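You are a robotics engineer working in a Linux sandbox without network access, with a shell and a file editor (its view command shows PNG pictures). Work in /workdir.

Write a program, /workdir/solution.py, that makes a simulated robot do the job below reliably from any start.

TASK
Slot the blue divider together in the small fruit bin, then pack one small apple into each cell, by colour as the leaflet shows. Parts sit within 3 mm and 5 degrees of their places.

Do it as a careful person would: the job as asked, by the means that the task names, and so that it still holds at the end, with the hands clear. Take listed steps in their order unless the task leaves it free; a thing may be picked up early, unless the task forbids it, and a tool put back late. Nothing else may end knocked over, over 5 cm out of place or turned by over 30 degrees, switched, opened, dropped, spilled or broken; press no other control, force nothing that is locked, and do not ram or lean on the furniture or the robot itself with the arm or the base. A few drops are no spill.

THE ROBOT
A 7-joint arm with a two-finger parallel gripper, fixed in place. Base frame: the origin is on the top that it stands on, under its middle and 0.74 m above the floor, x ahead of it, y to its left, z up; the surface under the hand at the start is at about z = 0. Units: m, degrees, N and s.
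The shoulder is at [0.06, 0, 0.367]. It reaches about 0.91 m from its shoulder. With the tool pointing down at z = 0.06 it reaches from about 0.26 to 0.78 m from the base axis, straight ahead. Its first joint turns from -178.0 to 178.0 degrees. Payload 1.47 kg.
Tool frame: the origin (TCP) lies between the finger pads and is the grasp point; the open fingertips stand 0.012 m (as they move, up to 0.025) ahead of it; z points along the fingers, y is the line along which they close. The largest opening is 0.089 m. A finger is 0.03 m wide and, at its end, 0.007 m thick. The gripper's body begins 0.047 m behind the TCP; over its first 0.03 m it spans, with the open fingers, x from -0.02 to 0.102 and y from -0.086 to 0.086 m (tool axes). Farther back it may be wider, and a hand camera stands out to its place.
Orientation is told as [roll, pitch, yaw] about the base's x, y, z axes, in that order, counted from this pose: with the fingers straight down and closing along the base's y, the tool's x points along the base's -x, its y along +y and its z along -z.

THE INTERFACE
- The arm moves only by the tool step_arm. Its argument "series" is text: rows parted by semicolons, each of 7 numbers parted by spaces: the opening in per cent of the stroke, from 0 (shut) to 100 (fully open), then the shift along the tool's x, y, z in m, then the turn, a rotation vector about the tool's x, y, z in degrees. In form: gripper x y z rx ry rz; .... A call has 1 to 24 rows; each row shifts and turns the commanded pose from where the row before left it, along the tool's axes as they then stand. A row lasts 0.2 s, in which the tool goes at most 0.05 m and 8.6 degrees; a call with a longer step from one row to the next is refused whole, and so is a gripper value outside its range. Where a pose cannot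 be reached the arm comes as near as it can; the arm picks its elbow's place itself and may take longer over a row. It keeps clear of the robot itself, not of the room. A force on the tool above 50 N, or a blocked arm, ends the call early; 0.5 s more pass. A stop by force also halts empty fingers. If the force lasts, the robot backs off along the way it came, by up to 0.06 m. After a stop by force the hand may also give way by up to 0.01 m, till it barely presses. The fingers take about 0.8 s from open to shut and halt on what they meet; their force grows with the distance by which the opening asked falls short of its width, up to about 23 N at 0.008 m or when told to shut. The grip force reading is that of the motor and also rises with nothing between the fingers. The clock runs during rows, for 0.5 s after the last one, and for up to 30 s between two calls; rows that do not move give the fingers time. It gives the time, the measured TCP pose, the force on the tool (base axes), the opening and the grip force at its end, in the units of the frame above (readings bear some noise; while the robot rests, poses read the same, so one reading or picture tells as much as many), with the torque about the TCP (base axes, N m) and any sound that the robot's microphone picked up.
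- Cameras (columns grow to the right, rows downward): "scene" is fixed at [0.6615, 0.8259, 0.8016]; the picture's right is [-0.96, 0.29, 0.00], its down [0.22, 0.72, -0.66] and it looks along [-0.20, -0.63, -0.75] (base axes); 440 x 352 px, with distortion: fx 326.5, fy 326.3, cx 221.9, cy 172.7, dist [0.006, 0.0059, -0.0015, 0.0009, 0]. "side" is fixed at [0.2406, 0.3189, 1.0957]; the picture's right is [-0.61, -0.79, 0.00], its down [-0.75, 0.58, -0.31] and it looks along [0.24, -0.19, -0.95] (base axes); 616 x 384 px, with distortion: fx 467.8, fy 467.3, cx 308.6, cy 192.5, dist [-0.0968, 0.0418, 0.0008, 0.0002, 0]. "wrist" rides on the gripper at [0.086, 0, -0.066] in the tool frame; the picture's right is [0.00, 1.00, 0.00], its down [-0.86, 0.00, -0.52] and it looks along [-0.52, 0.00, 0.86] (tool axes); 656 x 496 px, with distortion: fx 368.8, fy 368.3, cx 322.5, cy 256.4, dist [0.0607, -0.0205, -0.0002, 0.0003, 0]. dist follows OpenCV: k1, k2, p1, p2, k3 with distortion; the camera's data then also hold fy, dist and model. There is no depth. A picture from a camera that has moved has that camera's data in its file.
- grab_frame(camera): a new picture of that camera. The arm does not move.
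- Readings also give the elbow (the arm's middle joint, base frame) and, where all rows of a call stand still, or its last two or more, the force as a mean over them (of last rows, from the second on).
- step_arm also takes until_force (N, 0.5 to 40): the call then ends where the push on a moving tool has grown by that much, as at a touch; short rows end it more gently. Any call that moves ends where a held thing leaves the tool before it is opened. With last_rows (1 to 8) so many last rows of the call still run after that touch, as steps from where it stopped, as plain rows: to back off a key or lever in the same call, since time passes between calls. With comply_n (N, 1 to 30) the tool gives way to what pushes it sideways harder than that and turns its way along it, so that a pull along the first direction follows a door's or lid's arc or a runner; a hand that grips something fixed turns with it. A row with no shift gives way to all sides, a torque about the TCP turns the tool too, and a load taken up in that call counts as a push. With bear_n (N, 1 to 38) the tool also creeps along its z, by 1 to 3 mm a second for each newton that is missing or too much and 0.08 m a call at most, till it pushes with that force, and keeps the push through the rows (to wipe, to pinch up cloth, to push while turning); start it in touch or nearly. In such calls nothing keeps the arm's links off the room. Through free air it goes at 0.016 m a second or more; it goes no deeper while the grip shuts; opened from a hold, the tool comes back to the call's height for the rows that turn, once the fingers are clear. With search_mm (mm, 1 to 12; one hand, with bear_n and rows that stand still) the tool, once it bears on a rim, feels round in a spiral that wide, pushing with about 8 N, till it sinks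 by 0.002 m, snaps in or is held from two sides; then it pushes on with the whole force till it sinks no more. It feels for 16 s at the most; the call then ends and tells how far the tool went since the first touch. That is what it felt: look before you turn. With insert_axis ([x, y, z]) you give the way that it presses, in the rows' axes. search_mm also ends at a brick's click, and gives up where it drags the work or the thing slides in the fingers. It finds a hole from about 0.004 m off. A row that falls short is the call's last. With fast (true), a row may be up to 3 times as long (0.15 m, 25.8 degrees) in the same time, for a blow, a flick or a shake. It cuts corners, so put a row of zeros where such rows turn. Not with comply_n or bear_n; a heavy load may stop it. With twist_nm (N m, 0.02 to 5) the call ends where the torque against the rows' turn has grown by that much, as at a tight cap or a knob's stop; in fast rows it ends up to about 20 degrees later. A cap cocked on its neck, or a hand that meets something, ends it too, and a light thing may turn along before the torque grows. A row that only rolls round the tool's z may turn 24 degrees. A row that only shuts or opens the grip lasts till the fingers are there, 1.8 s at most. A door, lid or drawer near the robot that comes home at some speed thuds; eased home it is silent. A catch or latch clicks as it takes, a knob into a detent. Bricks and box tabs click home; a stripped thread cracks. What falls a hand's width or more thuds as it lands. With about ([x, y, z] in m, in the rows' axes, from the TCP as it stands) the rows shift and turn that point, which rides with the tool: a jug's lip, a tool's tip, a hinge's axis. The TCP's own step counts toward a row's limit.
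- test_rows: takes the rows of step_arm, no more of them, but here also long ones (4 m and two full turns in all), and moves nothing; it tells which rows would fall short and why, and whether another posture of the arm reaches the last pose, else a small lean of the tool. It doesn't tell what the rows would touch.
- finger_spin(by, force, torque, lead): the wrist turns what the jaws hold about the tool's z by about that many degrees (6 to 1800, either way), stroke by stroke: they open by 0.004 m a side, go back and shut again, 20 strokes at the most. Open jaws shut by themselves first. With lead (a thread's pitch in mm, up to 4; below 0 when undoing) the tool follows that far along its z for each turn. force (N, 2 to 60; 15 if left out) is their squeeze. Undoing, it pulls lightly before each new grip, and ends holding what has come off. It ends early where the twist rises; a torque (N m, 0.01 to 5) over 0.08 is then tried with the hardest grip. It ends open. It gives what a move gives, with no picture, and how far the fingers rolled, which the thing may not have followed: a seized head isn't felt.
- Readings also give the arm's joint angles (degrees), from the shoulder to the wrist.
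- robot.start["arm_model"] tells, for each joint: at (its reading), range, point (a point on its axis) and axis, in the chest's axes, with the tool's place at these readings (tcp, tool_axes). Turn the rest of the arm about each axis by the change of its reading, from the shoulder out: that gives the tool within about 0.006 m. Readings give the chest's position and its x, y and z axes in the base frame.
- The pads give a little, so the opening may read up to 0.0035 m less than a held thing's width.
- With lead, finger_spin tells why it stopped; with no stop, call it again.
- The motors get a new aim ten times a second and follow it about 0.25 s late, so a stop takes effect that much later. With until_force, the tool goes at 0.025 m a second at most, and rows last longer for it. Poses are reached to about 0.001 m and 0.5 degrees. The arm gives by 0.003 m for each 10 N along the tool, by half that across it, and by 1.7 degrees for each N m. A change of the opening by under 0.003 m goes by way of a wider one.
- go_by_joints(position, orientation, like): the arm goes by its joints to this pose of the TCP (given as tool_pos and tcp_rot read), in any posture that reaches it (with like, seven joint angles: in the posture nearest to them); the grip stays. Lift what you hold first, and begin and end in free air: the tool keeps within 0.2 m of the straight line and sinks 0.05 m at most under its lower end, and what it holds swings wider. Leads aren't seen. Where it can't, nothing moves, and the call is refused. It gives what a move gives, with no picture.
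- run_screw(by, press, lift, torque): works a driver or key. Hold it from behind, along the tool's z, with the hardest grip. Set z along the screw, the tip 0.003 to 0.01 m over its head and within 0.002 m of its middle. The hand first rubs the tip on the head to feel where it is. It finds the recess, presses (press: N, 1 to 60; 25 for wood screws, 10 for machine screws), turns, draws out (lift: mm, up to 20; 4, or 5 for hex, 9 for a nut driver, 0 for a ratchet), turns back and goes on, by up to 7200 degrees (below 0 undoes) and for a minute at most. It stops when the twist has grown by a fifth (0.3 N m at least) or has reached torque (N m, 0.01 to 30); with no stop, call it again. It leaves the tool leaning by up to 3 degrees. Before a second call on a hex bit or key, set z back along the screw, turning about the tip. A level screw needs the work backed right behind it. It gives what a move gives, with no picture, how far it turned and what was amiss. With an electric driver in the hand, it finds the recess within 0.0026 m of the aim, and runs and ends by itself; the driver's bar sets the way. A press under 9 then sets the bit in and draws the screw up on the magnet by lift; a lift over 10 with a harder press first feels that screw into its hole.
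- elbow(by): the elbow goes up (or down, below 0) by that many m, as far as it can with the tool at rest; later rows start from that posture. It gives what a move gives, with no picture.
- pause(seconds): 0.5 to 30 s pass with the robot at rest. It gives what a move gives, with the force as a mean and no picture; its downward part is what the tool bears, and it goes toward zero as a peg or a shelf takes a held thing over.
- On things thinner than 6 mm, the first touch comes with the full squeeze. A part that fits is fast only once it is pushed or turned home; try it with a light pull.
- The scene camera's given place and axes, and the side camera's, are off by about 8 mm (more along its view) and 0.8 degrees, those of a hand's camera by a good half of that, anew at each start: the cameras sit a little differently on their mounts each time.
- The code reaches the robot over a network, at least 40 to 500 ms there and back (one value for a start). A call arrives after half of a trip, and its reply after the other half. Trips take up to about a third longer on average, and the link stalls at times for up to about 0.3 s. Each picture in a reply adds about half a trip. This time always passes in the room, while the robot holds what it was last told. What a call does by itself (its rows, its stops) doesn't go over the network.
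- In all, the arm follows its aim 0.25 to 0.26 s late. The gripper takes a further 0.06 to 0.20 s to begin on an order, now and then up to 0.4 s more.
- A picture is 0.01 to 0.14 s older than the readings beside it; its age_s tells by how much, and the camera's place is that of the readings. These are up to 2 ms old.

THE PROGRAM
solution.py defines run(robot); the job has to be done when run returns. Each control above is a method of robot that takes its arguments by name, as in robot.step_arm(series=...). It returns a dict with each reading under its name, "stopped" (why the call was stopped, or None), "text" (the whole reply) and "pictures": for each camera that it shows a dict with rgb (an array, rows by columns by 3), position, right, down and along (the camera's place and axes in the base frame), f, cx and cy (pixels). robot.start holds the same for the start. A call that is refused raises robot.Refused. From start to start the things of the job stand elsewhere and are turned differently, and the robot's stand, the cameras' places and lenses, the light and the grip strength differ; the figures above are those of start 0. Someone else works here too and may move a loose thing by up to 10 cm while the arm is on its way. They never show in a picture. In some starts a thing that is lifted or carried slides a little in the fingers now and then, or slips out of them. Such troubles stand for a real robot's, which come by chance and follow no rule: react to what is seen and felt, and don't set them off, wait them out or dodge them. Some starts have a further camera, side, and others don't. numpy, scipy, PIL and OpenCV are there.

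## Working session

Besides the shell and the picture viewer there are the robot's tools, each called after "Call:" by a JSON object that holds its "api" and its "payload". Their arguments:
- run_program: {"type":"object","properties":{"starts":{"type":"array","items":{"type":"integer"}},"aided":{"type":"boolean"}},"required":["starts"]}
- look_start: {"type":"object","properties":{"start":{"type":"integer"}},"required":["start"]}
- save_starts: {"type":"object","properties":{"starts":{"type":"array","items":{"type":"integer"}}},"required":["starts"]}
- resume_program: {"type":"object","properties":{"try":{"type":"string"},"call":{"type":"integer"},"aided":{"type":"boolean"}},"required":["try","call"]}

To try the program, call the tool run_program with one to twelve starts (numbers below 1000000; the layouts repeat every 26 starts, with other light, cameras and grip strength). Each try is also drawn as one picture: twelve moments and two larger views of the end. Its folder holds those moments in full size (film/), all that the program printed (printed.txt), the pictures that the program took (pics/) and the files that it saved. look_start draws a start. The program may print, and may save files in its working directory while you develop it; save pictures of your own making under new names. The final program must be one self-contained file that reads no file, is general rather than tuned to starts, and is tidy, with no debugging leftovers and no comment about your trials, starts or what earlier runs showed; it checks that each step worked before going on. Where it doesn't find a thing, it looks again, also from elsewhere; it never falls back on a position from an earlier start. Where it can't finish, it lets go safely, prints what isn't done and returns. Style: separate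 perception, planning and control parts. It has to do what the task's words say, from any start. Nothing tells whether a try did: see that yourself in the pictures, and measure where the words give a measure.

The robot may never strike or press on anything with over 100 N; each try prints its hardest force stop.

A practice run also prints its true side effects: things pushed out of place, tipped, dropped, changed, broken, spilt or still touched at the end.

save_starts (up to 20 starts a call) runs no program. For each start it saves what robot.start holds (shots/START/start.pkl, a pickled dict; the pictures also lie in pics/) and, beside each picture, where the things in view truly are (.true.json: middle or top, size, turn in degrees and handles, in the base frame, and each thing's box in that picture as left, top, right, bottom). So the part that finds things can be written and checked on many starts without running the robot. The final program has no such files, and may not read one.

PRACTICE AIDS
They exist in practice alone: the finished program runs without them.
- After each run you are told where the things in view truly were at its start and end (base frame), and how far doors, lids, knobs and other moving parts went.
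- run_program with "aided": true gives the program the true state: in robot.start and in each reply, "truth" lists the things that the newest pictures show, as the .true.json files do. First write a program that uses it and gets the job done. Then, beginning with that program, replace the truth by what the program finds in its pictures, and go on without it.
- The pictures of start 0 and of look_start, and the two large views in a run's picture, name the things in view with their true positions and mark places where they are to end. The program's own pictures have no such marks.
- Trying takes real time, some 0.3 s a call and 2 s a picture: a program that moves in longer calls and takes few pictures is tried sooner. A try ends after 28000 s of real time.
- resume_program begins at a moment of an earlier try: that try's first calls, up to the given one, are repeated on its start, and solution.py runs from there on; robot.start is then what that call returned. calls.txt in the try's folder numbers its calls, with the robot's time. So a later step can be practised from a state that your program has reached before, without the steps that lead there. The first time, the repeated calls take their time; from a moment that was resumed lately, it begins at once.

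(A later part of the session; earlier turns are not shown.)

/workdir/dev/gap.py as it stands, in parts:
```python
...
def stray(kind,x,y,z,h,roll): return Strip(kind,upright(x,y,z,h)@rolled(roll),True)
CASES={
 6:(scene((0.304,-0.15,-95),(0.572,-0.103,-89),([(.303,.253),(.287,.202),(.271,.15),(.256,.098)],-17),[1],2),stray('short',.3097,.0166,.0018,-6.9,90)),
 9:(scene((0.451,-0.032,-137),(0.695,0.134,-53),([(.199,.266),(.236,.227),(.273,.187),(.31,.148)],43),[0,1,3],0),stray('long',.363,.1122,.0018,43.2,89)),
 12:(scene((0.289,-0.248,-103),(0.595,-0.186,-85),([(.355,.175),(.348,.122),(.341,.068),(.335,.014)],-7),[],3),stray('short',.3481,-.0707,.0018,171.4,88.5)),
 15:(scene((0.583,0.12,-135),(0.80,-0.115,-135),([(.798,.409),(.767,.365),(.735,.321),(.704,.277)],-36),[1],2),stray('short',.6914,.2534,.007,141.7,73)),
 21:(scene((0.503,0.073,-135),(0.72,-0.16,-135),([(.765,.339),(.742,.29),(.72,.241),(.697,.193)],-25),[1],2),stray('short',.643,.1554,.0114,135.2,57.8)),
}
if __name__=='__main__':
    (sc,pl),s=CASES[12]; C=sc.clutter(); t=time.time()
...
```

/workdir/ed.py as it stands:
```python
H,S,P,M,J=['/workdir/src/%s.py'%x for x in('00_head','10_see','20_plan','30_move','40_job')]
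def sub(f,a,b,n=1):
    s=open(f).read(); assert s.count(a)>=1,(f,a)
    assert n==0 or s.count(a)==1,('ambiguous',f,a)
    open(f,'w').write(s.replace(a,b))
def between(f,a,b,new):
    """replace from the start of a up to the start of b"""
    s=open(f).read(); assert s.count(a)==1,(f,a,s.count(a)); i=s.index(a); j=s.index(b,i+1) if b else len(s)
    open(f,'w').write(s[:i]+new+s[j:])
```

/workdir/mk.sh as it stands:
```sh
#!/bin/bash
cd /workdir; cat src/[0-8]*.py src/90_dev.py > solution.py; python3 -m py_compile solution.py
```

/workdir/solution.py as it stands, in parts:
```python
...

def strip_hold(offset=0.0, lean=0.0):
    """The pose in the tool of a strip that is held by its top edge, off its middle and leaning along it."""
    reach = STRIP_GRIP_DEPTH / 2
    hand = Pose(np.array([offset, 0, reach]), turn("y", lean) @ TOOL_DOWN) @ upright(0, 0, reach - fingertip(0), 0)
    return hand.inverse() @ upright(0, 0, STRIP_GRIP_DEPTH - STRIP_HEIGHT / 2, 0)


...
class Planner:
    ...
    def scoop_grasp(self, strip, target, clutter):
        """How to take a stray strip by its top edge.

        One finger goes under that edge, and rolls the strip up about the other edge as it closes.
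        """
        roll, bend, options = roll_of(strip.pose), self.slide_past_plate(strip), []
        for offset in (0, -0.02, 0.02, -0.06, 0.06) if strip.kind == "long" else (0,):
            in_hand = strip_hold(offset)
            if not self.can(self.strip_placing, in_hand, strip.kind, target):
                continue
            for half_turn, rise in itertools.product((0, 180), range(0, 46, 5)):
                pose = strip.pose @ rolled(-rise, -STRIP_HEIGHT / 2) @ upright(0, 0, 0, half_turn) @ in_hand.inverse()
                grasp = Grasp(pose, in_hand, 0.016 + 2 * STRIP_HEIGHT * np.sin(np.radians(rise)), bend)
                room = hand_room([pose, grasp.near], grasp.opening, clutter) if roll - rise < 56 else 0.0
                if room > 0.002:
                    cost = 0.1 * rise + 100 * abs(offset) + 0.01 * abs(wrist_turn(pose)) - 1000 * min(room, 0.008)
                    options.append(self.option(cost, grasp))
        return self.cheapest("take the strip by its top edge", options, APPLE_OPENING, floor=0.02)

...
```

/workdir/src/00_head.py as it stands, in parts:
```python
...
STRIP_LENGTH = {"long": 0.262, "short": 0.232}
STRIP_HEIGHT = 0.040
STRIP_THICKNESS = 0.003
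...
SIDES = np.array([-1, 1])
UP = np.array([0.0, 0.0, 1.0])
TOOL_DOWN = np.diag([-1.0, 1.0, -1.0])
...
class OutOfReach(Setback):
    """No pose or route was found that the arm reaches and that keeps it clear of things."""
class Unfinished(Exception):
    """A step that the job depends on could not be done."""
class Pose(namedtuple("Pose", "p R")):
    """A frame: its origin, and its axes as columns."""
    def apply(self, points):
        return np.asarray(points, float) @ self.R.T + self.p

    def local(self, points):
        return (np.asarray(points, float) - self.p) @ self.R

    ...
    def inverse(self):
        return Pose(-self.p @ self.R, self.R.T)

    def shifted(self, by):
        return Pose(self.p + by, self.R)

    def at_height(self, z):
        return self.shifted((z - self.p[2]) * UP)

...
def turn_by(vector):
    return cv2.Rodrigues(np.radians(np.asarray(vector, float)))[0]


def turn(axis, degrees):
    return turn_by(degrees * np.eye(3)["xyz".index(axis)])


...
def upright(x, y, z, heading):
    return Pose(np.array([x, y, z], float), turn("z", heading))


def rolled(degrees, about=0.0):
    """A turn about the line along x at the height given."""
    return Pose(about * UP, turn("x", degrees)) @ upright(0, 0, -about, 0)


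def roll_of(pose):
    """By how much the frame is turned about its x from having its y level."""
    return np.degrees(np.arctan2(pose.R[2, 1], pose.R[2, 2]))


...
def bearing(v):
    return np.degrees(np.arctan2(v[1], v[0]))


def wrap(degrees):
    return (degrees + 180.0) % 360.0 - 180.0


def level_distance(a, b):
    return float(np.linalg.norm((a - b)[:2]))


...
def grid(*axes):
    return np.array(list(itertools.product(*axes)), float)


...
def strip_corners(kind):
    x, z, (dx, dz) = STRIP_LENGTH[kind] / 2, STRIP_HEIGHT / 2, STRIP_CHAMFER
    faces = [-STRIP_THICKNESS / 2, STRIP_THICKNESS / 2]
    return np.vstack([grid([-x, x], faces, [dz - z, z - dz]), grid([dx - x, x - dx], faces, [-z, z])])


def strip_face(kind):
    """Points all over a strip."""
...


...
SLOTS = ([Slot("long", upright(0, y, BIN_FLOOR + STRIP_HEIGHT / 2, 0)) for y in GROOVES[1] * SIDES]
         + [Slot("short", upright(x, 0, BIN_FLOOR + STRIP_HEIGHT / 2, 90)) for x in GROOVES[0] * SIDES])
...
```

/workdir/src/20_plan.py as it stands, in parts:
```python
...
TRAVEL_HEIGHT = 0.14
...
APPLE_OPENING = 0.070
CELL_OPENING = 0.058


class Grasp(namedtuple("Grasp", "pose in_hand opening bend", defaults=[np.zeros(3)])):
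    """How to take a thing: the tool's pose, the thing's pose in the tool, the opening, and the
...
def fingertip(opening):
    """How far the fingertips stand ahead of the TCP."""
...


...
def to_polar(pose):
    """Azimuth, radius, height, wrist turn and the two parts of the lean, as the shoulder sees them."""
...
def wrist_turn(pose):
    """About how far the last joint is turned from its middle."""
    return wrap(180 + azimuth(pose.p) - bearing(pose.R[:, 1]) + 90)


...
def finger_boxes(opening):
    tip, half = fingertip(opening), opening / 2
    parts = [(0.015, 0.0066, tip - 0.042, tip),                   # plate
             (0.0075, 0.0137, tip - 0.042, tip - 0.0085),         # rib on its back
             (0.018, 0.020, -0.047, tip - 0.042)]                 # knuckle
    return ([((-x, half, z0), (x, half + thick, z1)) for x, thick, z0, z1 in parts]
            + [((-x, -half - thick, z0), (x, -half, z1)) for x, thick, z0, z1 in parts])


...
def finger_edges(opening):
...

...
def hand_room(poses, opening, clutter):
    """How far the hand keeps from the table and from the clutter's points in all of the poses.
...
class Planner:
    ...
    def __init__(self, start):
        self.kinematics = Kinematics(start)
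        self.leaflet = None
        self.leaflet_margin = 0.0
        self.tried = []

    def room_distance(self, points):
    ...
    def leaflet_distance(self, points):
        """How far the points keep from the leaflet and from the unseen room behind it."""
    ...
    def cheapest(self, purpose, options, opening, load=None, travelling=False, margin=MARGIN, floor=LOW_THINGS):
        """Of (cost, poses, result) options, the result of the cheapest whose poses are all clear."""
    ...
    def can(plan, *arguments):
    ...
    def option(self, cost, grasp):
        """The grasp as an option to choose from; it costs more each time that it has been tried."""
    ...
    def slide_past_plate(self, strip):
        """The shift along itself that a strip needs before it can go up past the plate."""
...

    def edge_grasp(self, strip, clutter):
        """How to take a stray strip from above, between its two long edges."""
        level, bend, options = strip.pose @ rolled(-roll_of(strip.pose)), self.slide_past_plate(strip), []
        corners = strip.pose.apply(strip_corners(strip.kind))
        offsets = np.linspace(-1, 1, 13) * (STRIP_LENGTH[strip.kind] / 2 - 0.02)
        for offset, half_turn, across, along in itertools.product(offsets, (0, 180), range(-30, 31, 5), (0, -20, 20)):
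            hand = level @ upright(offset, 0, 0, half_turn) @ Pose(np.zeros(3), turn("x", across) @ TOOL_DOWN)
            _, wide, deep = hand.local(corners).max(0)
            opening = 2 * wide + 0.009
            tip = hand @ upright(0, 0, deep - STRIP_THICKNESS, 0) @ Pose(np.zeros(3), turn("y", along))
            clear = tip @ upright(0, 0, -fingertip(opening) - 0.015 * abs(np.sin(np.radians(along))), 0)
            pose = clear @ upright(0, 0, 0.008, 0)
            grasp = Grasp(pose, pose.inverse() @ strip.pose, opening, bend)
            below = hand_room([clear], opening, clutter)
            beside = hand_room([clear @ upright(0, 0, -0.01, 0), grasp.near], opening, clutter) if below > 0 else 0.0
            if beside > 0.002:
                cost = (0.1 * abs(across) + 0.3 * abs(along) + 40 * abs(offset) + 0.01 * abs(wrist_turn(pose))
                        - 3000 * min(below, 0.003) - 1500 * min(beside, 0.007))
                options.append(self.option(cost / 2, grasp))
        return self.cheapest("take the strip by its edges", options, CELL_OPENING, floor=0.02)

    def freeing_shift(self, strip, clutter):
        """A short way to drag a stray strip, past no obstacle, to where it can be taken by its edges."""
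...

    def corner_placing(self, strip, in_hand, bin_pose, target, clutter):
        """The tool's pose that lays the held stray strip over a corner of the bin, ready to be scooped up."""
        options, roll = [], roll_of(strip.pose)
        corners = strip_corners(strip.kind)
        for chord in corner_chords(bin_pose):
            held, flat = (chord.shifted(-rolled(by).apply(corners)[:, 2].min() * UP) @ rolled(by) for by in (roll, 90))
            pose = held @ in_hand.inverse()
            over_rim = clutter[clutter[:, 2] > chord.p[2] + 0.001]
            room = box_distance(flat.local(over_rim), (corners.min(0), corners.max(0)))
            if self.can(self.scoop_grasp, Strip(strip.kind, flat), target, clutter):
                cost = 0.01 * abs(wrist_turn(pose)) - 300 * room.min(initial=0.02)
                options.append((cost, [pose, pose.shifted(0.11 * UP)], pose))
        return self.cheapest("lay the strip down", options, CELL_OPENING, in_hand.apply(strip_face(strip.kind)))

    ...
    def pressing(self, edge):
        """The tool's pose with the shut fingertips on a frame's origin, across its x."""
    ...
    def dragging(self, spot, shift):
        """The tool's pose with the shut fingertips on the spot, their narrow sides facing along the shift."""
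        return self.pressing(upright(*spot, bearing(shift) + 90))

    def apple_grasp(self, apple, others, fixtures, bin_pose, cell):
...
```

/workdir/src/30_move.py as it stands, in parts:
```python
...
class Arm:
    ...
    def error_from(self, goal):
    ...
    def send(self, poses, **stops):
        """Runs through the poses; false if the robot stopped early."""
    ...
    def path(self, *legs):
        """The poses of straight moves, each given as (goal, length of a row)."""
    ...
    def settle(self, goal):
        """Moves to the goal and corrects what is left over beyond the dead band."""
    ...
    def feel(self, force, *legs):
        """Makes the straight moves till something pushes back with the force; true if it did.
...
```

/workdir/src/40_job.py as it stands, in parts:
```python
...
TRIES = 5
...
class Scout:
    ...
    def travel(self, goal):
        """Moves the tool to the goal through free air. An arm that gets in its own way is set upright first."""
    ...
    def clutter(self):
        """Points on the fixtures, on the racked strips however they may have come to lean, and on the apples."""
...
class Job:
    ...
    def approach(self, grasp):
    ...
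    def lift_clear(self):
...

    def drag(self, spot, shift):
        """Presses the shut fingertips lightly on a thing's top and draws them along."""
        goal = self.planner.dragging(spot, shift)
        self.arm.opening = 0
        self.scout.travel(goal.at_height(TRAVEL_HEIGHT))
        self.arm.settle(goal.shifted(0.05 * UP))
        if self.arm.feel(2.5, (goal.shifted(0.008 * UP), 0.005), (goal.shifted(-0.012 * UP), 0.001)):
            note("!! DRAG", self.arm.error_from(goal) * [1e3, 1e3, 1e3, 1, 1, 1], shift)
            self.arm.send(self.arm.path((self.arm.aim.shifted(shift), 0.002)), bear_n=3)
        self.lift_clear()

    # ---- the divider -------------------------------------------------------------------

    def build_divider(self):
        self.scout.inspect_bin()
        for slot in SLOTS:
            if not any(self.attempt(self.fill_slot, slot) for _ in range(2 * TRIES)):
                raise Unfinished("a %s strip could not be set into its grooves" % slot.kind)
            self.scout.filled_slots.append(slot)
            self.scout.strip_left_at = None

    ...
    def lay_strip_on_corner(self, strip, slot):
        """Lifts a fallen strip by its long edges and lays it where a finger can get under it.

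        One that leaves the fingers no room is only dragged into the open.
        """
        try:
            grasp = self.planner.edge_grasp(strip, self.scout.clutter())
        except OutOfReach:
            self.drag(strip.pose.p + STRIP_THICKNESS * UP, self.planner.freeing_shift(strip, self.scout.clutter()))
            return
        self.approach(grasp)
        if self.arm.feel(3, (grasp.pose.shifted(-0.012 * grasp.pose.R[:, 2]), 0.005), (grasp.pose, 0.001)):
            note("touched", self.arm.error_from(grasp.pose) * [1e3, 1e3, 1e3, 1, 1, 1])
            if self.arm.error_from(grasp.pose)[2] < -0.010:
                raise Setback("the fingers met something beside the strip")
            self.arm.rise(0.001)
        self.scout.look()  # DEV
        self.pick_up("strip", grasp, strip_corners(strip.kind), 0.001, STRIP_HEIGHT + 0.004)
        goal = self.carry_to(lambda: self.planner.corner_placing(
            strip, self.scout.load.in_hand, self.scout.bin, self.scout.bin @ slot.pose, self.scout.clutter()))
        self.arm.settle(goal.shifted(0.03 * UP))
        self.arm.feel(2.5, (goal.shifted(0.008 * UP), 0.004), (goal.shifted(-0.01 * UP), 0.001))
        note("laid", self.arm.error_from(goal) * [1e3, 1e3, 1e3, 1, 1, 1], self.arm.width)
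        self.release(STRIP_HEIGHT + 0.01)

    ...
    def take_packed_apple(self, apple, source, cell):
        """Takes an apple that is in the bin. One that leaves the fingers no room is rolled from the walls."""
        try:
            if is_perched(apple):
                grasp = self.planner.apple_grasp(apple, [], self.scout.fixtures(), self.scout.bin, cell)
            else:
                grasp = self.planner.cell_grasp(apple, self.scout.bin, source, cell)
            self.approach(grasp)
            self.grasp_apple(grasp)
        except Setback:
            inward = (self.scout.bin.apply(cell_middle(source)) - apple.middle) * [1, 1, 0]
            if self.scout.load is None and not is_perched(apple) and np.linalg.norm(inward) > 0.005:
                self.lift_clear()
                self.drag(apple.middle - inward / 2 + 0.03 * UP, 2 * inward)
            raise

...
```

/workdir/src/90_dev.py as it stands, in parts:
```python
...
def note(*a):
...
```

```bash
cd /workdir && python3 - <<'EOF'
from ed import *
sub(P,'''             (0.018, 0.020, -0.047, tip - 0.042)]                 # knuckle
''','''             (0.018, 0.020, -0.047, tip - 0.042),                 # knuckle
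             (0.018, 0.029, -0.047, tip - 0.048)]                 # its outer joint
''')
sub(P,'''        self.tried = []
''','''        self.tried = []           # the poses of all grasps so far
        self.failed_lifts = []    # where the strip that is being fetched could not be lifted by its edges
''')
between(P,'    def edge_grasp(','    def corner_placing(','''    def edge_grasp(self, strip, clutter, leans=range(-30, 31, 5)):
        """How to take a stray strip from above, between its two long edges, with one of the leans across it."""
        level, bend, options = strip.pose @ rolled(-roll_of(strip.pose)), self.slide_past_plate(strip), []
        corners = strip.pose.apply(strip_corners(strip.kind))
        offsets = [offset for offset in np.linspace(-1, 1, 13) * (STRIP_LENGTH[strip.kind] / 2 - 0.02)
                   if all(level_distance(level.apply([offset, 0, 0]), place) > 0.03 for place in self.failed_lifts)]
        for offset, half_turn, across, along in itertools.product(offsets, (0, 180), leans, (0, -20, 20)):
            hand = level @ upright(offset, 0, 0, half_turn) @ Pose(np.zeros(3), turn("x", across) @ TOOL_DOWN)
            _, wide, deep = hand.local(corners).max(0)
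            opening = 2 * wide + 0.009
            tip = hand @ upright(0, 0, deep - STRIP_THICKNESS, 0) @ Pose(np.zeros(3), turn("y", along))
            clear = tip @ upright(0, 0, -fingertip(opening) - 0.015 * abs(np.sin(np.radians(along))), 0)
            pose = clear @ upright(0, 0, 0.008, 0)
            grasp = Grasp(pose, pose.inverse() @ strip.pose, opening, bend)
            below = hand_room([clear], opening, clutter)
            beside = hand_room([clear @ upright(0, 0, -0.01, 0), grasp.near], opening, clutter) if below > 0 else 0.0
            if beside > 0.002:
                cost = (0.1 * abs(across) + 0.3 * abs(along) + 40 * abs(offset) + 0.01 * abs(wrist_turn(pose))
                        - 3000 * min(below, 0.003) - 1500 * min(beside, 0.007))
                options.append((cost, grasp.poses, grasp))
        return self.cheapest("take the strip by its edges", options, CELL_OPENING, floor=0.02)

    def freeing_drag(self, strip, clutter):
        """The tool's first and last pose for dragging a stray strip to where it can be taken by its edges."""
        def obstacles(pose):
            along, over, across = pose.local(clutter).T
            return (np.sum((over > STRIP_THICKNESS) & (np.abs(along) < STRIP_LENGTH[strip.kind] / 2)
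                           & (np.abs(across) < STRIP_HEIGHT / 2))
                    + np.sum(self.leaflet_distance(pose.apply(strip_face(strip.kind))) < 0.003))

        level = upright(*strip.pose.p, strip.pose.heading)
        leans = {0, *SIDES * np.clip(5 * round((roll_of(strip.pose) - 90) / 5), -30, 30)}
        moves = grid(*[np.unique(np.outer(SIDES, sizes)) for sizes in DRAG_STEPS])
        for along, across, by in moves[np.argsort(np.abs(moves) @ [1, 1.5, 0.003])][1:]:
            way = [level @ upright(share * along, share * across, 0, share * by) @ level.inverse()
                   for share in (0, 0.25, 0.5, 0.8, 1)]
            if max(obstacles(move @ strip.pose) for move in way) > 1.15 * obstacles(strip.pose):
                continue
            with contextlib.suppress(OutOfReach):
                for move in way[-2:]:
                    self.edge_grasp(strip._replace(pose=move @ strip.pose), clutter, leans)
                hand = self.hand_on_strip(strip, way[::2], clutter)
                return hand, way[-1] @ hand
        raise OutOfReach("no way to get at the strip was found")

    def hand_on_strip(self, strip, moves, clutter):
        """The tool's pose with the shut fingertips on a stray strip, so that it can follow the strip's moves."""
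        spots = grid(np.linspace(-1, 1, 7) * (STRIP_LENGTH[strip.kind] / 2 - 0.02), [0], [-0.01, 0, 0.01])
        options = []
        for quarter_turn, lean in itertools.product(range(0, 360, 90), ((0, 0, 0), *DRAG_LEANS)):
            R = turn("z", strip.pose.heading) @ turn_by(lean) @ turn("z", quarter_turn) @ TOOL_DOWN
            edges = finger_edges(0.0) @ R.T
            lowest = edges[edges[:, 2] < edges[:, 2].min() + 0.001].mean(0)
            for spot in spots:
                hand = Pose(strip.pose.apply(spot) + STRIP_THICKNESS / 2 * UP - lowest, R)
                poses = [move @ hand for move in moves]
                room = hand_room([pose.shifted(0.003 * UP) for pose in poses], 0.0, clutter)
                if room > 0.002:
                    cost = 0.2 * np.abs(lean).sum() + np.abs(spot) @ [20, 0, 100] + 0.01 * abs(wrist_turn(hand))
                    options.append((cost - 1000 * min(room, 0.006), poses + [hand.shifted(0.1 * UP)], hand))
        return self.cheapest("drag the strip", options, 0.0, floor=0.02)

''')
sub(P,'''        """The tool's pose with the shut fingertips on the spot, their narrow sides facing along the shift."""
        return self.pressing(upright(*spot, bearing(shift) + 90))
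''','''        """The tool's first and last pose for drawing the shut fingertips from the spot by the shift."""
        hand = self.pressing(upright(*spot, bearing(shift) + 90))
        return hand, hand.shifted(shift)
''')
sub(P,'''CELL_OPENING = 0.058
''','''CELL_OPENING = 0.058
DRAG_STEPS = ((0, 0.02, 0.045, 0.07, 0.1), (0, 0.012, 0.025, 0.045), (0, 10, 22))   # along, across, turn
DRAG_LEANS = ((-15, 0, 0), (15, 0, 0), (-28, 0, 0), (28, 0, 0), (0, -20, 0), (0, 20, 0))
''')
between(J,'    def drag(self, spot, shift):','    # ---- the divider','''    def drag(self, first, last):
        """Presses the shut fingertips lightly on a thing's top and draws them from the first pose to the last."""
        self.arm.opening = 0
        self.scout.travel(first.at_height(TRAVEL_HEIGHT))
        self.arm.settle(first.shifted(0.05 * UP))
        if self.arm.feel(2.5, (first.shifted(0.008 * UP), 0.005), (first.shifted(-0.012 * UP), 0.001)):
            note("!! DRAG", self.arm.error_from(first) * [1e3, 1e3, 1e3, 1, 1, 1], last.p - first.p, round(wrap(last.heading - first.heading)), to_polar(first))
            self.arm.send(self.arm.path((last.at_height(self.arm.aim.p[2]), 0.002)),
                          bear_n=3, insert_axis=(-UP @ first.R).round(4).tolist())
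            note("  dragged", self.arm.error_from(last) * [1e3, 1e3, 1e3, 1, 1, 1])
        self.lift_clear()

''')
sub(J,'self.drag(apple.middle - inward / 2 + 0.03 * UP, 2 * inward)','self.drag(*self.planner.dragging(apple.middle - inward / 2 + 0.03 * UP, 2 * inward))')
sub(J,'''            self.drag(strip.pose.p + STRIP_THICKNESS * UP, self.planner.freeing_shift(strip, self.scout.clutter()))
            return
        self.approach(grasp)
''','''            self.drag(*self.planner.freeing_drag(strip, self.scout.clutter()))
            return
        self.planner.failed_lifts.append(grasp.pose.apply([0, 0, fingertip(grasp.opening)]))
        self.approach(grasp)
''')
sub(J,'''0.001, STRIP_HEIGHT + 0.004)
''','''0.001, STRIP_HEIGHT + 0.0012)
        self.planner.failed_lifts.clear()
''')
sub(J,'for _ in range(2 * TRIES)):\n                raise Unfinished("a %s strip','for _ in range(3 * TRIES)):\n                raise Unfinished("a %s strip')
EOF
sed -n 1,80p src/30_move.py | grep -A32 "def path\|def send" | head -70; grep -n "def turn_by" -A3 src/00_head.py
python3 - <<'EOF'
import re
s=open('/workdir/dev/gap.py').read()
s=s.replace('(0.80,-0.115,-135)','(0.8201,-0.0479,-125)').replace('(0.72,-0.16,-135)','(0.7248,-0.143,-125)')
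s=s[:s.index("if __name__")]+'''def plan(sc,pl,s):
    C=sc.clutter(); t=time.time(); tgt=sc.bin@[q for q in SLOTS if q.kind==s.kind][0].pose
    if pl.can(pl.scoop_grasp,s,tgt,C): return 'scoop',time.time()-t
    if pl.can(pl.edge_grasp,s,C): return 'edge',time.time()-t
    try:
        a,b=pl.freeing_drag(s,C); lv=upright(*s.pose.p,s.pose.heading); m=lv.inverse()@b@a.inverse()@lv
        return 'drag',time.time()-t,m.p,round(m.heading),lv.local(a.p),to_polar(a)
    except OutOfReach as e: return 'FAIL',time.time()-t
if __name__=='__main__':
    for k,((sc,pl),s) in CASES.items(): print(k,plan(sc,pl,s))
'''
open('/workdir/dev/gap.py','w').write(s)
EOF
python3 dev/gap.py
```

```text
    def send(self, poses, **stops):
        """Runs through the poses; false if the robot stopped early."""
        for first in range(0, len(poses), 24):
            rows, last = [], self.aim
            for pose in poses[first:first + 24]:
                row = [100 * min(self.opening / OPEN, 1), *last.local(pose.p), *turn_between(last.R, pose.R)]
                rows.append(" ".join("%.5f" % number for number in row))
                last = pose
            self.take(self.robot.step_arm(series=";".join(rows), **stops), last)
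            if self.stopped:
                return False
        return True

    def path(self, *legs):
        """The poses of straight moves, each given as (goal, length of a row)."""
        poses = [self.aim]
        for goal, step in legs:
            start = poses[-1]
            rotation = turn_between(start.R, goal.R)
            count = int(np.ceil(max(np.linalg.norm(goal.p - start.p) / step, np.linalg.norm(rotation) / 7.5, 1)))
            poses += [Pose(start.p + (goal.p - start.p) * k / count, start.R @ turn_by(rotation * k / count))
                      for k in range(1, count + 1)]
        return poses[1:]

    def follow(self, poses):
        if not self.send(poses + poses[-1:]):
            raise Setback("the arm stopped: %s" % self.stopped)

    def move(self, goal, step=0.04):
        self.follow(self.path((goal, step)))

    def rise(self, by, step=0.02):
        self.move(self.aim.shifted(by * UP), step)

    def settle(self, goal):
        """Moves to the goal and corrects what is left over beyond the dead band."""
        for _ in range(3):
            self.move(goal, 0.025)
            if (np.abs(self.error_from(goal)) < 1.2 * self.DEAD_BAND).all():
                return
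        if (np.abs(self.error_from(goal)) > 5 * self.DEAD_BAND).any():
            raise Setback("the arm fell short of its goal")

    def probe(self, goal, force):
        """Moves gently to the goal and rests there, so that the wrench is a mean; true if it was stopped."""
104:def turn_by(vector):
105-    return cv2.Rodrigues(np.radians(np.asarray(vector, float)))[0]
106-
107-
6 ('FAIL', 10.48765516281128)
9 ('drag', 11.25287127494812, array([-0.1  ,  0.012,  0.   ]), -10, array([0.    , 0.    , 0.0262]), array([ 20.3194,   0.3231,   0.028 , -22.8806,   0.    ,   0.    ]))
12 ('drag', 6.333806753158569, array([-0.   , -0.012,  0.   ]), 0, array([0.    , 0.    , 0.0262]), array([-13.788 ,   0.2966,   0.028 ,  -5.188 ,   0.    ,   0.    ]))
15 ('drag', 13.89771056175232, array([ 0.045, -0.   ,  0.   ]), 0, array([-0.    , -0.0096,  0.0291]), array([ 22.2629,   0.6887,   0.0361, -29.4371,   0.    ,   0.    ]))
21 ('drag', 65.90013146400452, array([ 0.02 , -0.012,  0.   ]), -22, array([ 0.    , -0.0085,  0.0315]), array([ 15.3256,   0.6107,   0.0429, -29.8744,   0.    ,   0.    ]))
```

```bash
cd /workdir && python3 - <<'EOF'
from ed import *
between(P,'    def freeing_drag(','    def hand_on_strip(','''    def freeing_drag(self, strip, clutter):
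        """The tool's first and last pose for dragging a stray strip to where it can be taken by its edges.

        Only if there is no other way may the strip's side nudge the rack or the bin a little.
        """
        def obstacles(move, nudge):
            pose = move @ strip.pose
            along, over, across = pose.local(clutter).T
            met = (np.abs(along) < STRIP_LENGTH[strip.kind] / 2) & (np.abs(across) < STRIP_HEIGHT / 2 - nudge)
            at_leaflet = self.leaflet_distance(pose.apply(strip_face(strip.kind))) < 0.003
            return np.sum(met & (over > STRIP_THICKNESS)) + np.sum(at_leaflet)

        level, ways = upright(*strip.pose.p, strip.pose.heading), []
        for along, across, by in grid(*[np.unique(np.outer(SIDES, sizes)) for sizes in DRAG_STEPS]):
            way = [level @ upright(share * along, share * across, 0, share * by) @ level.inverse()
                   for share in (0, 0.25, 0.5, 0.8, 1)]
            ways += [(10 * nudge + abs(along) + 1.5 * abs(across) + 0.003 * abs(by), way) for nudge in (0, 0.015)
                     if max(obstacles(move, nudge) for move in way) <= 1.15 * obstacles(way[0], 0)][:1]
        leans = {0, *SIDES * np.clip(5 * round((roll_of(strip.pose) - 90) / 5), -30, 30)}
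        for _, way in sorted(ways, key=lambda option: option[0])[1:]:
            with contextlib.suppress(OutOfReach):
                for move in way[-2:]:
                    self.edge_grasp(strip._replace(pose=move @ strip.pose), clutter, leans)
                hand = self.hand_on_strip(strip, way[::2], clutter)
                return hand, way[-1] @ hand
        raise OutOfReach("no way to get at the strip was found")

''')
EOF
python3 dev/gap.py
```

```text
6 ('drag', 17.87688660621643, array([0.   , 0.045, 0.   ]), 0, array([0.064 , 0.01  , 0.0262]), array([  3.4286,   0.315 ,   0.028 , -79.6714,   0.    ,   0.    ]))
9 ('drag', 11.553332090377808, array([-0.1  ,  0.012,  0.   ]), -10, array([0.    , 0.    , 0.0262]), array([ 20.3194,   0.3231,   0.028 , -22.8806,   0.    ,   0.    ]))
12 ('drag', 6.785360813140869, array([-0.   , -0.012,  0.   ]), 0, array([0.    , 0.    , 0.0262]), array([-13.788 ,   0.2966,   0.028 ,  -5.188 ,   0.    ,   0.    ]))
15 ('drag', 14.984879970550537, array([ 0.045, -0.   ,  0.   ]), 0, array([-0.    , -0.0096,  0.0291]), array([ 22.2629,   0.6887,   0.0361, -29.4371,   0.    ,   0.    ]))
21 ('drag', 66.54107666015625, array([ 0.02 , -0.012,  0.   ]), -22, array([ 0.    , -0.0085,  0.0315]), array([ 15.3256,   0.6107,   0.0429, -29.8744,   0.    ,   0.    ]))
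```

```bash
cd /workdir && ./mk.sh && cat dev/drop4.py >> solution.py && python3 -m py_compile solution.py
```

```text
(no output)
```

Call:
{"api": "run_program", "payload": {"starts": [260000,260006,260009,260012,260015,260021], "aided": true}}

```text
start 260000: the program ran to its end; ended at 550 s after 348 calls; force stops 0; side effects: none; picture: runs/051_start260000/film.png
truly, at the start (base frame, m): small fruit bin middle [0.56, 0.144, 0.028], turned -45.0 degrees; long divider strip middle [0.739, 0.461, 0.03], turned -53.0 degrees; short divider strip middle [0.696, 0.428, 0.03], turned -53.0 degrees; long divider strip middle [0.653, 0.395, 0.03], turned -53.0 degrees; short divider strip middle [0.61, 0.363, 0.03], turned -53.0 degrees; small apple middle [0.25, -0.051, 0.03], turned 71.0 degrees; small apple middle [0.226, -0.128, 0.029], turned 138.0 degrees; small apple middle [0.201, -0.203, 0.029], turned -155.0 degrees; small apple middle [0.327, -0.076, 0.029], turned -88.0 degrees; small apple middle [0.301, -0.152, 0.03], turned -21.0 degrees; small apple middle [0.275, -0.229, 0.029], turned 46.0 degrees; small apple middle [0.402, -0.103, 0.03], turned 113.0 degrees; small apple middle [0.378, -0.179, 0.029], turned -180.0 degrees; small apple middle [0.352, -0.254, 0.03], turned -113.0 degrees; apple tray middle [0.301, -0.153, 0.007], turned -109.0 degrees; packing leaflet middle [0.696, -0.165, 0.133], turned -137.0 degrees
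truly, at the end (base frame, m): small fruit bin middle [0.56, 0.143, 0.028], turned -45.0 degrees; long divider strip middle [0.533, 0.116, 0.025], turned -45.0 degrees; short divider strip middle [0.529, 0.174, 0.025], turned 45.0 degrees; long divider strip middle [0.588, 0.171, 0.025], turned -45.0 degrees; short divider strip middle [0.592, 0.113, 0.025], turned 45.0 degrees; small apple middle [0.25, -0.051, 0.03], turned 71.0 degrees; small apple middle [0.226, -0.128, 0.029], turned 138.0 degrees; small apple middle [0.201, -0.203, 0.029], turned -155.0 degrees; small apple middle [0.327, -0.076, 0.029], turned -88.0 degrees; small apple middle [0.301, -0.152, 0.03], turned -21.0 degrees; small apple middle [0.275, -0.229, 0.029], turned 46.0 degrees; small apple middle [0.402, -0.103, 0.03], turned 113.0 degrees; small apple middle [0.378, -0.179, 0.029], turned -180.0 degrees; small apple middle [0.352, -0.254, 0.03], turned -113.0 degrees
Looking again, because dropped.
Looking again, because dropped.
Looking again, because dropped.
Looking again, because dropped.
The divider is in and the apples are packed.

start 260006: the program ran to its end; ended at 881 s after 498 calls; force stops 0; side effects: none; picture: runs/051_start260006/film.png
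truly, at the start (base frame, m): small fruit bin middle [0.304, -0.15, 0.028], turned -95.0 degrees; long divider strip middle [0.303, 0.253, 0.03], turned -17.0 degrees; short divider strip middle [0.287, 0.202, 0.03], turned -17.0 degrees; long divider strip middle [0.271, 0.15, 0.03], turned -17.0 degrees; short divider strip middle [0.256, 0.098, 0.03], turned -17.0 degrees; small apple middle [0.235, -0.385, 0.03], turned 90.0 degrees; small apple middle [0.236, -0.466, 0.029], turned 157.0 degrees; small apple middle [0.236, -0.545, 0.029], turned -136.0 degrees; small apple middle [0.315, -0.384, 0.029], turned -69.0 degrees; small apple middle [0.315, -0.465, 0.03], turned -2.0 degrees; small apple middle [0.18, -0.643, 0.025], turned -119.0 degrees; small apple middle [0.395, -0.385, 0.03], turned 132.0 degrees; small apple middle [0.396, -0.465, 0.029], turned -161.0 degrees; small apple middle [0.396, -0.544, 0.03], turned -94.0 degrees; packing leaflet middle [0.572, -0.103, 0.133], turned -89.0 degrees; strip rack middle [0.279, 0.176, 0.012], turned -107.0 degrees
truly, at the end (base frame, m): small fruit bin middle [0.303, -0.196, 0.028], turned -89.0 degrees; long divider strip middle [0.343, -0.196, 0.025], turned -89.0 degrees; short divider strip middle [0.305, -0.241, 0.025], turned 1.0 degrees; long divider strip middle [0.265, -0.198, 0.025], turned -89.0 degrees; short divider strip middle [0.303, -0.153, 0.025], turned 1.0 degrees; small apple middle [0.235, -0.386, 0.03], turned 90.0 degrees; small apple middle [0.236, -0.466, 0.029], turned 157.0 degrees; small apple middle [0.237, -0.545, 0.029], turned -136.0 degrees; small apple middle [0.315, -0.385, 0.029], turned -69.0 degrees; small apple middle [0.315, -0.465, 0.03], turned -2.0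 degrees; small apple middle [0.18, -0.643, 0.025], turned -119.0 degrees; small apple middle [0.395, -0.386, 0.03], turned 132.0 degrees; small apple middle [0.396, -0.465, 0.029], turned -161.0 degrees; small apple middle [0.396, -0.545, 0.03], turned -94.0 degrees; packing leaflet middle [0.572, -0.103, 0.133], turned -89.0 degrees
Looking again, because dropped.
Looking again, because dropped.
Looking again, because dropped.
Looking again, because the arm stopped: stopped in row 11: the held thing left the tool; the commanded pose is now the measured one.
Looking again, because dropped.
The divider is in and the apples are packed.

start 260009: the program ran to its end; ended at 777 s after 448 calls; force stops 0; side effects: none; picture: runs/051_start260009/film.png
truly, at the start (base frame, m): small fruit bin middle [0.451, -0.032, 0.028], turned -137.0 degrees; long divider strip middle [0.199, 0.266, 0.03], turned 43.0 degrees; short divider strip middle [0.236, 0.227, 0.03], turned 43.0 degrees; long divider strip middle [0.273, 0.187, 0.03], turned 43.0 degrees; short divider strip middle [0.31, 0.148, 0.03], turned 43.0 degrees; small apple middle [0.517, -0.315, 0.03], turned 121.0 degrees; small apple middle [0.56, -0.384, 0.029], turned -172.0 degrees; small apple middle [0.6, -0.451, 0.029], turned -105.0 degrees; small apple middle [0.585, -0.273, 0.029], turned -38.0 degrees; small apple middle [0.627, -0.342, 0.03], turned 29.0 degrees; small apple middle [0.668, -0.412, 0.029], turned 96.0 degrees; small apple middle [0.655, -0.233, 0.03], turned 163.0 degrees; small apple middle [0.697, -0.301, 0.029], turned -130.0 degrees; small apple middle [0.737, -0.369, 0.03], turned -63.0 degrees
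truly, at the end (base frame, m): small fruit bin middle [0.452, -0.032, 0.028], turned -136.0 degrees; long divider strip middle [0.479, -0.06, 0.025], turned 44.0 degrees; short divider strip middle [0.484, -0.001, 0.025], turned -46.0 degrees; long divider strip middle [0.425, -0.003, 0.025], turned -136.0 degrees; short divider strip middle [0.42, -0.062, 0.025], turned -46.0 degrees; small apple middle [0.517, -0.315, 0.03], turned 121.0 degrees; small apple middle [0.56, -0.384, 0.029], turned -172.0 degrees; small apple middle [0.6, -0.451, 0.029], turned -105.0 degrees; small apple middle [0.585, -0.273, 0.029], turned -38.0 degrees; small apple middle [0.627, -0.342, 0.03], turned 29.0 degrees; small apple middle [0.668, -0.412, 0.029], turned 96.0 degrees; small apple middle [0.655, -0.233, 0.03], turned 163.0 degrees; small apple middle [0.697, -0.301, 0.029], turned -130.0 degrees; small apple middle [0.737, -0.369, 0.03], turned -63.0 degrees; packing leaflet middle [0.695, 0.134, 0.133], turned -53.0 degrees
Looking again, because dropped.
Looking again, because dropped.
Looking again, because dropped.
Looking again, because dropped.
The divider is in and the apples are packed.

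start 260012: the program ran to its end; ended at 682 s after 436 calls; force stops 0; side effects: none; picture: runs/051_start260012/film.png
truly, at the start (base frame, m): small fruit bin middle [0.289, -0.248, 0.028], turned -103.0 degrees; long divider strip middle [0.355, 0.175, 0.03], turned -7.0 degrees; short divider strip middle [0.348, 0.122, 0.03], turned -7.0 degrees; long divider strip middle [0.341, 0.068, 0.03], turned -7.0 degrees; short divider strip middle [0.335, 0.014, 0.03], turned -7.0 degrees; small apple middle [0.229, -0.525, 0.03], turned 101.0 degrees; small apple middle [0.245, -0.604, 0.029], turned 168.0 degrees; small apple middle [0.26, -0.682, 0.029], turned -125.0 degrees; small apple middle [0.308, -0.51, 0.029], turned -58.0 degrees; small apple middle [0.322, -0.588, 0.03], turned 9.0 degrees; small apple middle [0.337, -0.668, 0.029], turned 76.0 degrees; small apple middle [0.387, -0.496, 0.03], turned 143.0 degrees; small apple middle [0.403, -0.574, 0.029], turned -150.0 degrees; small apple middle [0.417, -0.652, 0.03], turned -83.0 degrees; packing leaflet middle [0.595, -0.186, 0.133], turned -85.0 degrees; strip rack middle [0.345, 0.095, 0.012], turned -97.0 degrees
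truly, at the end (base frame, m): small fruit bin middle [0.288, -0.248, 0.028], turned -103.0 degrees; long divider strip middle [0.326, -0.257, 0.025], turned -103.0 degrees; short divider strip middle [0.279, -0.291, 0.025], turned -13.0 degrees; long divider strip middle [0.25, -0.239, 0.025], turned -103.0 degrees; short divider strip middle [0.297, -0.205, 0.025], turned -13.0 degrees; small apple middle [0.229, -0.525, 0.03], turned 101.0 degrees; small apple middle [0.245, -0.604, 0.029], turned 168.0 degrees; small apple middle [0.26, -0.682, 0.029], turned -125.0 degrees; small apple middle [0.308, -0.51, 0.029], turned -58.0 degrees; small apple middle [0.322, -0.588, 0.03], turned 9.0 degrees; small apple middle [0.337, -0.668, 0.029], turned 76.0 degrees; small apple middle [0.387, -0.496, 0.03], turned 143.0 degrees; small apple middle [0.403, -0.574, 0.029], turned -150.0 degrees; small apple middle [0.417, -0.652, 0.03], turned -83.0 degrees; packing leaflet middle [0.596, -0.186, 0.133], turned -85.0 degrees
Looking again, because dropped.
Looking again, because dropped.
Looking again, because dropped.
Looking again, because dropped.
The divider is in and the apples are packed.

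start 260015: the program ran to its end; ended at 653 s after 396 calls; force stops 0; side effects: none; picture: runs/051_start260015/film.png
truly, at the start (base frame, m): small fruit bin middle [0.584, 0.12, 0.028], turned -135.0 degrees; long divider strip middle [0.798, 0.409, 0.03], turned -36.0 degrees; short divider strip middle [0.767, 0.365, 0.03], turned -36.0 degrees; long divider strip middle [0.735, 0.321, 0.03], turned -36.0 degrees; short divider strip middle [0.704, 0.277, 0.03], turned -36.0 degrees; small apple middle [0.312, 0.054, 0.03], turned 54.0 degrees; small apple middle [0.265, -0.012, 0.029], turned 121.0 degrees; small apple middle [0.219, -0.076, 0.029], turned -172.0 degrees; small apple middle [0.377, 0.008, 0.029], turned -105.0 degrees; small apple middle [0.33, -0.057, 0.03], turned -38.0 degrees; small apple middle [0.282, -0.123, 0.029], turned 29.0 degrees; small apple middle [0.441, -0.041, 0.03], turned 96.0 degrees; small apple middle [0.395, -0.106, 0.029], turned 163.0 degrees; small apple middle [0.348, -0.169, 0.03], turned -130.0 degrees; apple tray middle [0.33, -0.058, 0.007], turned -126.0 degrees
truly, at the end (base frame, m): small fruit bin middle [0.584, 0.121, 0.028], turned -135.0 degrees; long divider strip middle [0.611, 0.093, 0.025], turned 45.0 degrees; short divider strip middle [0.552, 0.09, 0.025], turned 135.0 degrees; long divider strip middle [0.557, 0.149, 0.025], turned 45.0 degrees; short divider strip middle [0.615, 0.151, 0.025], turned -45.0 degrees; small apple middle [0.312, 0.054, 0.03], turned 54.0 degrees; small apple middle [0.265, -0.012, 0.029], turned 121.0 degrees; small apple middle [0.219, -0.076, 0.029], turned -172.0 degrees; small apple middle [0.377, 0.008, 0.029], turned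 -105.0 degrees; small apple middle [0.33, -0.057, 0.03], turned -38.0 degrees; small apple middle [0.282, -0.123, 0.029], turned 29.0 degrees; small apple middle [0.441, -0.041, 0.03], turned 96.0 degrees; small apple middle [0.395, -0.106, 0.029], turned 163.0 degrees; small apple middle [0.348, -0.169, 0.03], turned -130.0 degrees; apple tray middle [0.33, -0.058, 0.007], turned -126.0 degrees
Looking again, because dropped.
Looking again, because dropped.
Looking again, because dropped.
Looking again, because dropped.
The divider is in and the apples are packed.

start 260021: the program ran to its end; ended at 717 s after 399 calls; force stops 0; side effects: none; picture: runs/051_start260021/film.png
truly, at the start (base frame, m): small fruit bin middle [0.504, 0.073, 0.028], turned -135.0 degrees; long divider strip middle [0.765, 0.339, 0.03], turned -25.0 degrees; short divider strip middle [0.742, 0.29, 0.03], turned -25.0 degrees; long divider strip middle [0.72, 0.241, 0.03], turned -25.0 degrees; short divider strip middle [0.697, 0.193, 0.03], turned -25.0 degrees; small apple middle [0.248, -0.08, 0.03], turned 63.0 degrees; small apple middle [0.212, -0.152, 0.029], turned 130.0 degrees; small apple middle [0.176, -0.222, 0.029], turned -163.0 degrees; small apple middle [0.319, -0.116, 0.029], turned -96.0 degrees; small apple middle [0.282, -0.187, 0.03], turned -29.0 degrees; small apple middle [0.245, -0.259, 0.029], turned 38.0 degrees; small apple middle [0.459, -0.168, 0.026], turned -145.0 degrees; small apple middle [0.354, -0.225, 0.029], turned 172.0 degrees; small apple middle [0.317, -0.296, 0.03], turned -121.0 degrees; apple tray middle [0.282, -0.188, 0.007], turned -117.0 degrees
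truly, at the end (base frame, m): small fruit bin middle [0.504, 0.073, 0.028], turned -135.0 degrees; long divider strip middle [0.531, 0.045, 0.025], turned 45.0 degrees; short divider strip middle [0.472, 0.042, 0.025], turned -45.0 degrees; long divider strip middle [0.476, 0.101, 0.025], turned 45.0 degrees; short divider strip middle [0.534, 0.104, 0.025], turned 135.0 degrees; small apple middle [0.248, -0.08, 0.03], turned 63.0 degrees; small apple middle [0.212, -0.152, 0.029], turned 130.0 degrees; small apple middle [0.176, -0.222, 0.029], turned -163.0 degrees; small apple middle [0.319, -0.116, 0.029], turned -96.0 degrees; small apple middle [0.282, -0.187, 0.03], turned -29.0 degrees; small apple middle [0.245, -0.259, 0.029], turned 38.0 degrees; small apple middle [0.459, -0.168, 0.026], turned -145.0 degrees; small apple middle [0.354, -0.225, 0.029], turned 172.0 degrees; small apple middle [0.317, -0.296, 0.03], turned -121.0 degrees; apple tray middle [0.282, -0.188, 0.007], turned -117.0 degrees; packing leaflet middle [0.725, -0.142, 0.133], turned -135.0 degrees
Looking again, because dropped.
Looking again, because dropped.
Looking again, because dropped.
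Looking again, because dropped.
The divider is in and the apples are packed.
```

```bash
cd /workdir && grep -E "DROP|DRAG|dragged|stray fit|touched|gripped|SETBACK|laid|NOT THERE|bin moved \[ *-?[1-9]" runs/051_start260006/log.txt | cut -c1-175 | sed -n 1,40p; echo; for s in 00 09 12 15 21; do grep -E "DRAG|dragged|SETBACK [^d]" runs/051_start2600$s/log.txt | cut -c1-190; done
```

```text
[41 68s] gripped strip 0.0029 [-0.5579  0.     21.6613] polar [35.1365  0.2592  0.0507 52.0053  0.      0.    ]
[45 76s] !! DROP at [ 0.2892 -0.1067  0.1548] share 0.82 slot 0
[47 78s] SETBACK dropped
[60 94s]   stray fit long [ 0.2972 -0.1066  0.0351] -57.3 pitch 11.2 roll 99.0 [0.0989 0.3484 0.9134] [0.1145 0.2041] [1.0, 1.0, 1.0]
[65 106s] gripped strip 0.0034 [ 0.7075  0.     20.3687] polar [-23.0743   0.2694   0.0597  29.4319 -33.2695  33.2223]
[124 210s] gripped strip 0.003 [-1.0453  0.     20.4613] polar [46.1156  0.3509  0.0507 62.9527  0.      0.    ]
[128 217s] !! DROP at [ 0.3725 -0.098   0.1536] share 0.87 slot 1
[130 220s] SETBACK dropped
[143 235s]   stray fit long [ 0.3392 -0.0906  0.0394] -75.3 pitch 13.6 roll 96.4 [0.1392 0.346  1.0527] [0.1294 0.2296] [1.0, 1.0, 1.0]
[150 256s] gripped strip 0.0399 [-0.0594  0.     14.0587] polar [-18.5131   0.2953   0.0528  56.8344  11.5095   7.5217]
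[158 270s] laid [ 0.1321  0.0876  0.5127 -0.0999 -0.1001  0.125 ] 0.0399
[172 290s]   stray fit long [ 0.388  -0.0663  0.0576] -50.3 pitch -0.0 roll 90.4 [0.     0.2193 0.7464] [0.1119 0.1915] [1.0, 0.9, 0.99]
[177 302s] gripped strip 0.0039 [-0.2365  0.     21.3575] polar [-13.2806   0.3264   0.0808  37.0071  44.2635 -33.3733]
[227 391s] gripped strip 0.0028 [ 0.9324  0.     20.6778] polar [26.2353  0.2199  0.0507 43.0957  4.0993  4.3813]
[231 397s] !! DROP at [0.3071 0.0041 0.1517] share 0.49 slot 2
[233 400s] SETBACK dropped
[252 425s]   stray fit short [0.3148 0.0254 0.0016] -0.2 pitch 0.1 roll 89.5 [0.1829 0.3701 0.9529] [0.1162 0.2125] [1.0, 0.99, 1.0]
[257 450s] !! DRAG [-0.4292 -0.8871  0.1605 -0.1002 -0.0998 -0.1871] [-0.0009  0.0231  0.    ] 10 [4.5213 0.3198 0.0277 4.7084 0.     0.    ]
[258 453s]   dragged [-0.0753  1.4362  0.2605 -0.      0.2     0.013 ]
[275 477s]   stray fit short [0.3165 0.0313 0.0022] -176.0 pitch 0.1 roll 88.4 [0.1872 0.3713 0.7215] [0.0893 0.2045] [1.0, 1.0, 1.0]
[280 501s] !! DRAG [ 0.2007 -0.1973  0.9913 -0.2    -0.0001  0.0825] [-0.0008  0.012   0.    ] 0 [6.3753 0.3223 0.0285 2.3928 0.     0.    ]
[281 503s]   dragged [-0.0399  0.8595  1.1913  0.1996 -0.1007 -0.4173]
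[296 526s]   stray fit short [0.3169 0.0328 0.0017] 9.5 pitch 0.1 roll 89.2 [0.1904 0.4733 5.4278] [0.1257 0.2105] [1.0, 0.99, 1.0]
[300 540s] touched [ 0.3867  0.4888 -5.6999 -0.2001  0.0927 -0.0624]
[303 542s] gripped strip 0.04 [-63.2517   0.      22.7549] polar [ 7.7258  0.323   0.0174 -1.8116 -0.0029  0.0926]
[308 550s] BIN NOT THERE
[310 554s] bin moved [45.6214  3.7351  0.    ] 6.36
[318 568s] laid [ 0.0513 -0.9062 -4.619  -0.2    -0.0001  0.082 ] 0.04
[332 588s]   stray fit short [ 0.2297 -0.2895  0.0577] 136.7 pitch 0.0 roll 88.9 [0.1741 0.3777 2.1071] [0.102  0.2141] [1.0, 1.0, 1.0]
[337 601s] gripped strip 0.005 [ 0.0369  0.     20.7403] polar [-58.2717   0.3333   0.0867 -14.9799 -42.4407 -11.3994]
[383 680s] gripped strip 0.0028 [-0.5008  0.     21.576 ] polar [42.3035  0.3053  0.0507 58.2907  0.      0.    ]
[385 684s] SETBACK the arm stopped: stopped in row 11: the held thing left the tool; the commanded pose is now the measured one
[401 713s] gripped strip 0.0028 [ 0.0833  0.     19.9789] polar [  42.3308    0.3055    0.0507 -121.4023    0.        0.    ]
[405 722s] !! DROP at [ 0.3415 -0.1876  0.1548] share 0.88 slot 3
[407 725s] SETBACK dropped
[420 741s]   stray fit short [ 0.3144 -0.1761  0.0506] -169.2 pitch 3.7 roll 89.1 [0.0647 0.2613 1.0658] [0.1045 0.2284] [1.0, 1.0, 1.0]
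[424 759s] touched [-0.1372  0.5147 -2.3322  0.1779 -0.0137  0.3409]
[427 762s] gripped strip 0.04 [-0.45   -0.     19.5126] polar [-34.8354   0.3087   0.0663 -45.677    2.6573  -2.5952]
[435 777s] laid [ 0.3157  0.1754 -4.1205  0.1008 -0.2997  0.288 ] 0.04
[449 797s]   stray fit short [ 0.3794 -0.1034  0.058 ] 135.8 pitch 0.1 roll 90.4 [0.0576 0.2422 0.8653] [0.0722 0.1955] [1.0, 1.0, 1.0]

[63 110s] !! DRAG [  0.4001   0.3979 -18.1235  -0.0004  -0.2     -0.2152] [-0.0171  0.0183  0.    ] 0 [ 17.4401   0.3294   0.0462 -25.6447   0.       0.    ]
[64 114s]   dragged [ 0.3338  0.1423 -9.7235 -0.1005  0.2998  0.1851]
[83 157s] !! DRAG [ 0.0717 -0.0435  0.6832 -0.0001 -0.1    -0.0924] [0.032  0.0316 0.    ] 0 [19.539   0.3257  0.028  64.9314  0.      0.    ]
[84 163s]   dragged [-0.0112  1.8933  0.6832  0.      0.      0.3076]
[353 622s] !! DRAG [-0.2676 -0.019  -0.6407  0.      0.     -0.1296] [0.0145 0.0138 0.    ] 0 [ 23.955    0.3061   0.0334 -19.6153   0.       0.    ]
[354 625s]   dragged [-0.7505 -0.2232 -0.5407  0.0003 -0.1     0.3704]
```

```bash
cd /workdir && python3 - <<'EOF'
from ed import *
sub(P,'''def strip_hold(offset''','''def out_from_under(strip, clutter):
    """The shift that takes a stray strip out from under the bin's rim, or whatever else overhangs it."""
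    def is_covered(shift, margin):
        points = level.shifted(shift).local(clutter)
        return ((np.abs(points[:, :2]) < half[:2] + margin).all(1) & (points[:, 2] > half[2] + 0.01)).any()

    level = strip.pose @ rolled(-roll_of(strip.pose))
    half = level.local(strip.pose.apply(strip_corners(strip.kind))).max(0)
    if is_covered(0, -0.001):
        for length, way in itertools.product((0.006, 0.012, 0.018), range(0, 360, 45)):
            shift = length * turn("z", level.heading + way)[:, 0]
            if not is_covered(shift, 0.002):
                return shift + 0.02 * UP
    return np.zeros(3)


def strip_hold(offset''')
sub(P,'''        roll, bend, options = roll_of(strip.pose), self.slide_past_plate(strip), []
''','''        roll, options = roll_of(strip.pose), []
        bend = self.slide_past_plate(strip) + out_from_under(strip, clutter)
''')
sub(P,'''        level, bend, options = strip.pose @ rolled(-roll_of(strip.pose)), self.slide_past_plate(strip), []
''','''        level, options = strip.pose @ rolled(-roll_of(strip.pose)), []
        bend = self.slide_past_plate(strip) + out_from_under(strip, clutter)
''')
EOF
python3 - <<'EOF'
import sys; sys.path.insert(0,'/workdir/dev')
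from gap import *
(sc,pl),_=CASES[6]
print(out_from_under(stray('short',.3169,.0328,.0017,9.5,89.2),sc.clutter()))
for k,((sc,pl),s) in CASES.items(): print(k,out_from_under(s,sc.clutter()))
EOF
./mk.sh && cat dev/drop4.py >> solution.py && python3 -m py_compile solution.py
```

```text
[0. 0. 0.]
6 [0.0047 0.0037 0.02  ]
9 [0. 0. 0.]
12 [0. 0. 0.]
15 [0. 0. 0.]
21 [0.012 0.    0.02 ]
```

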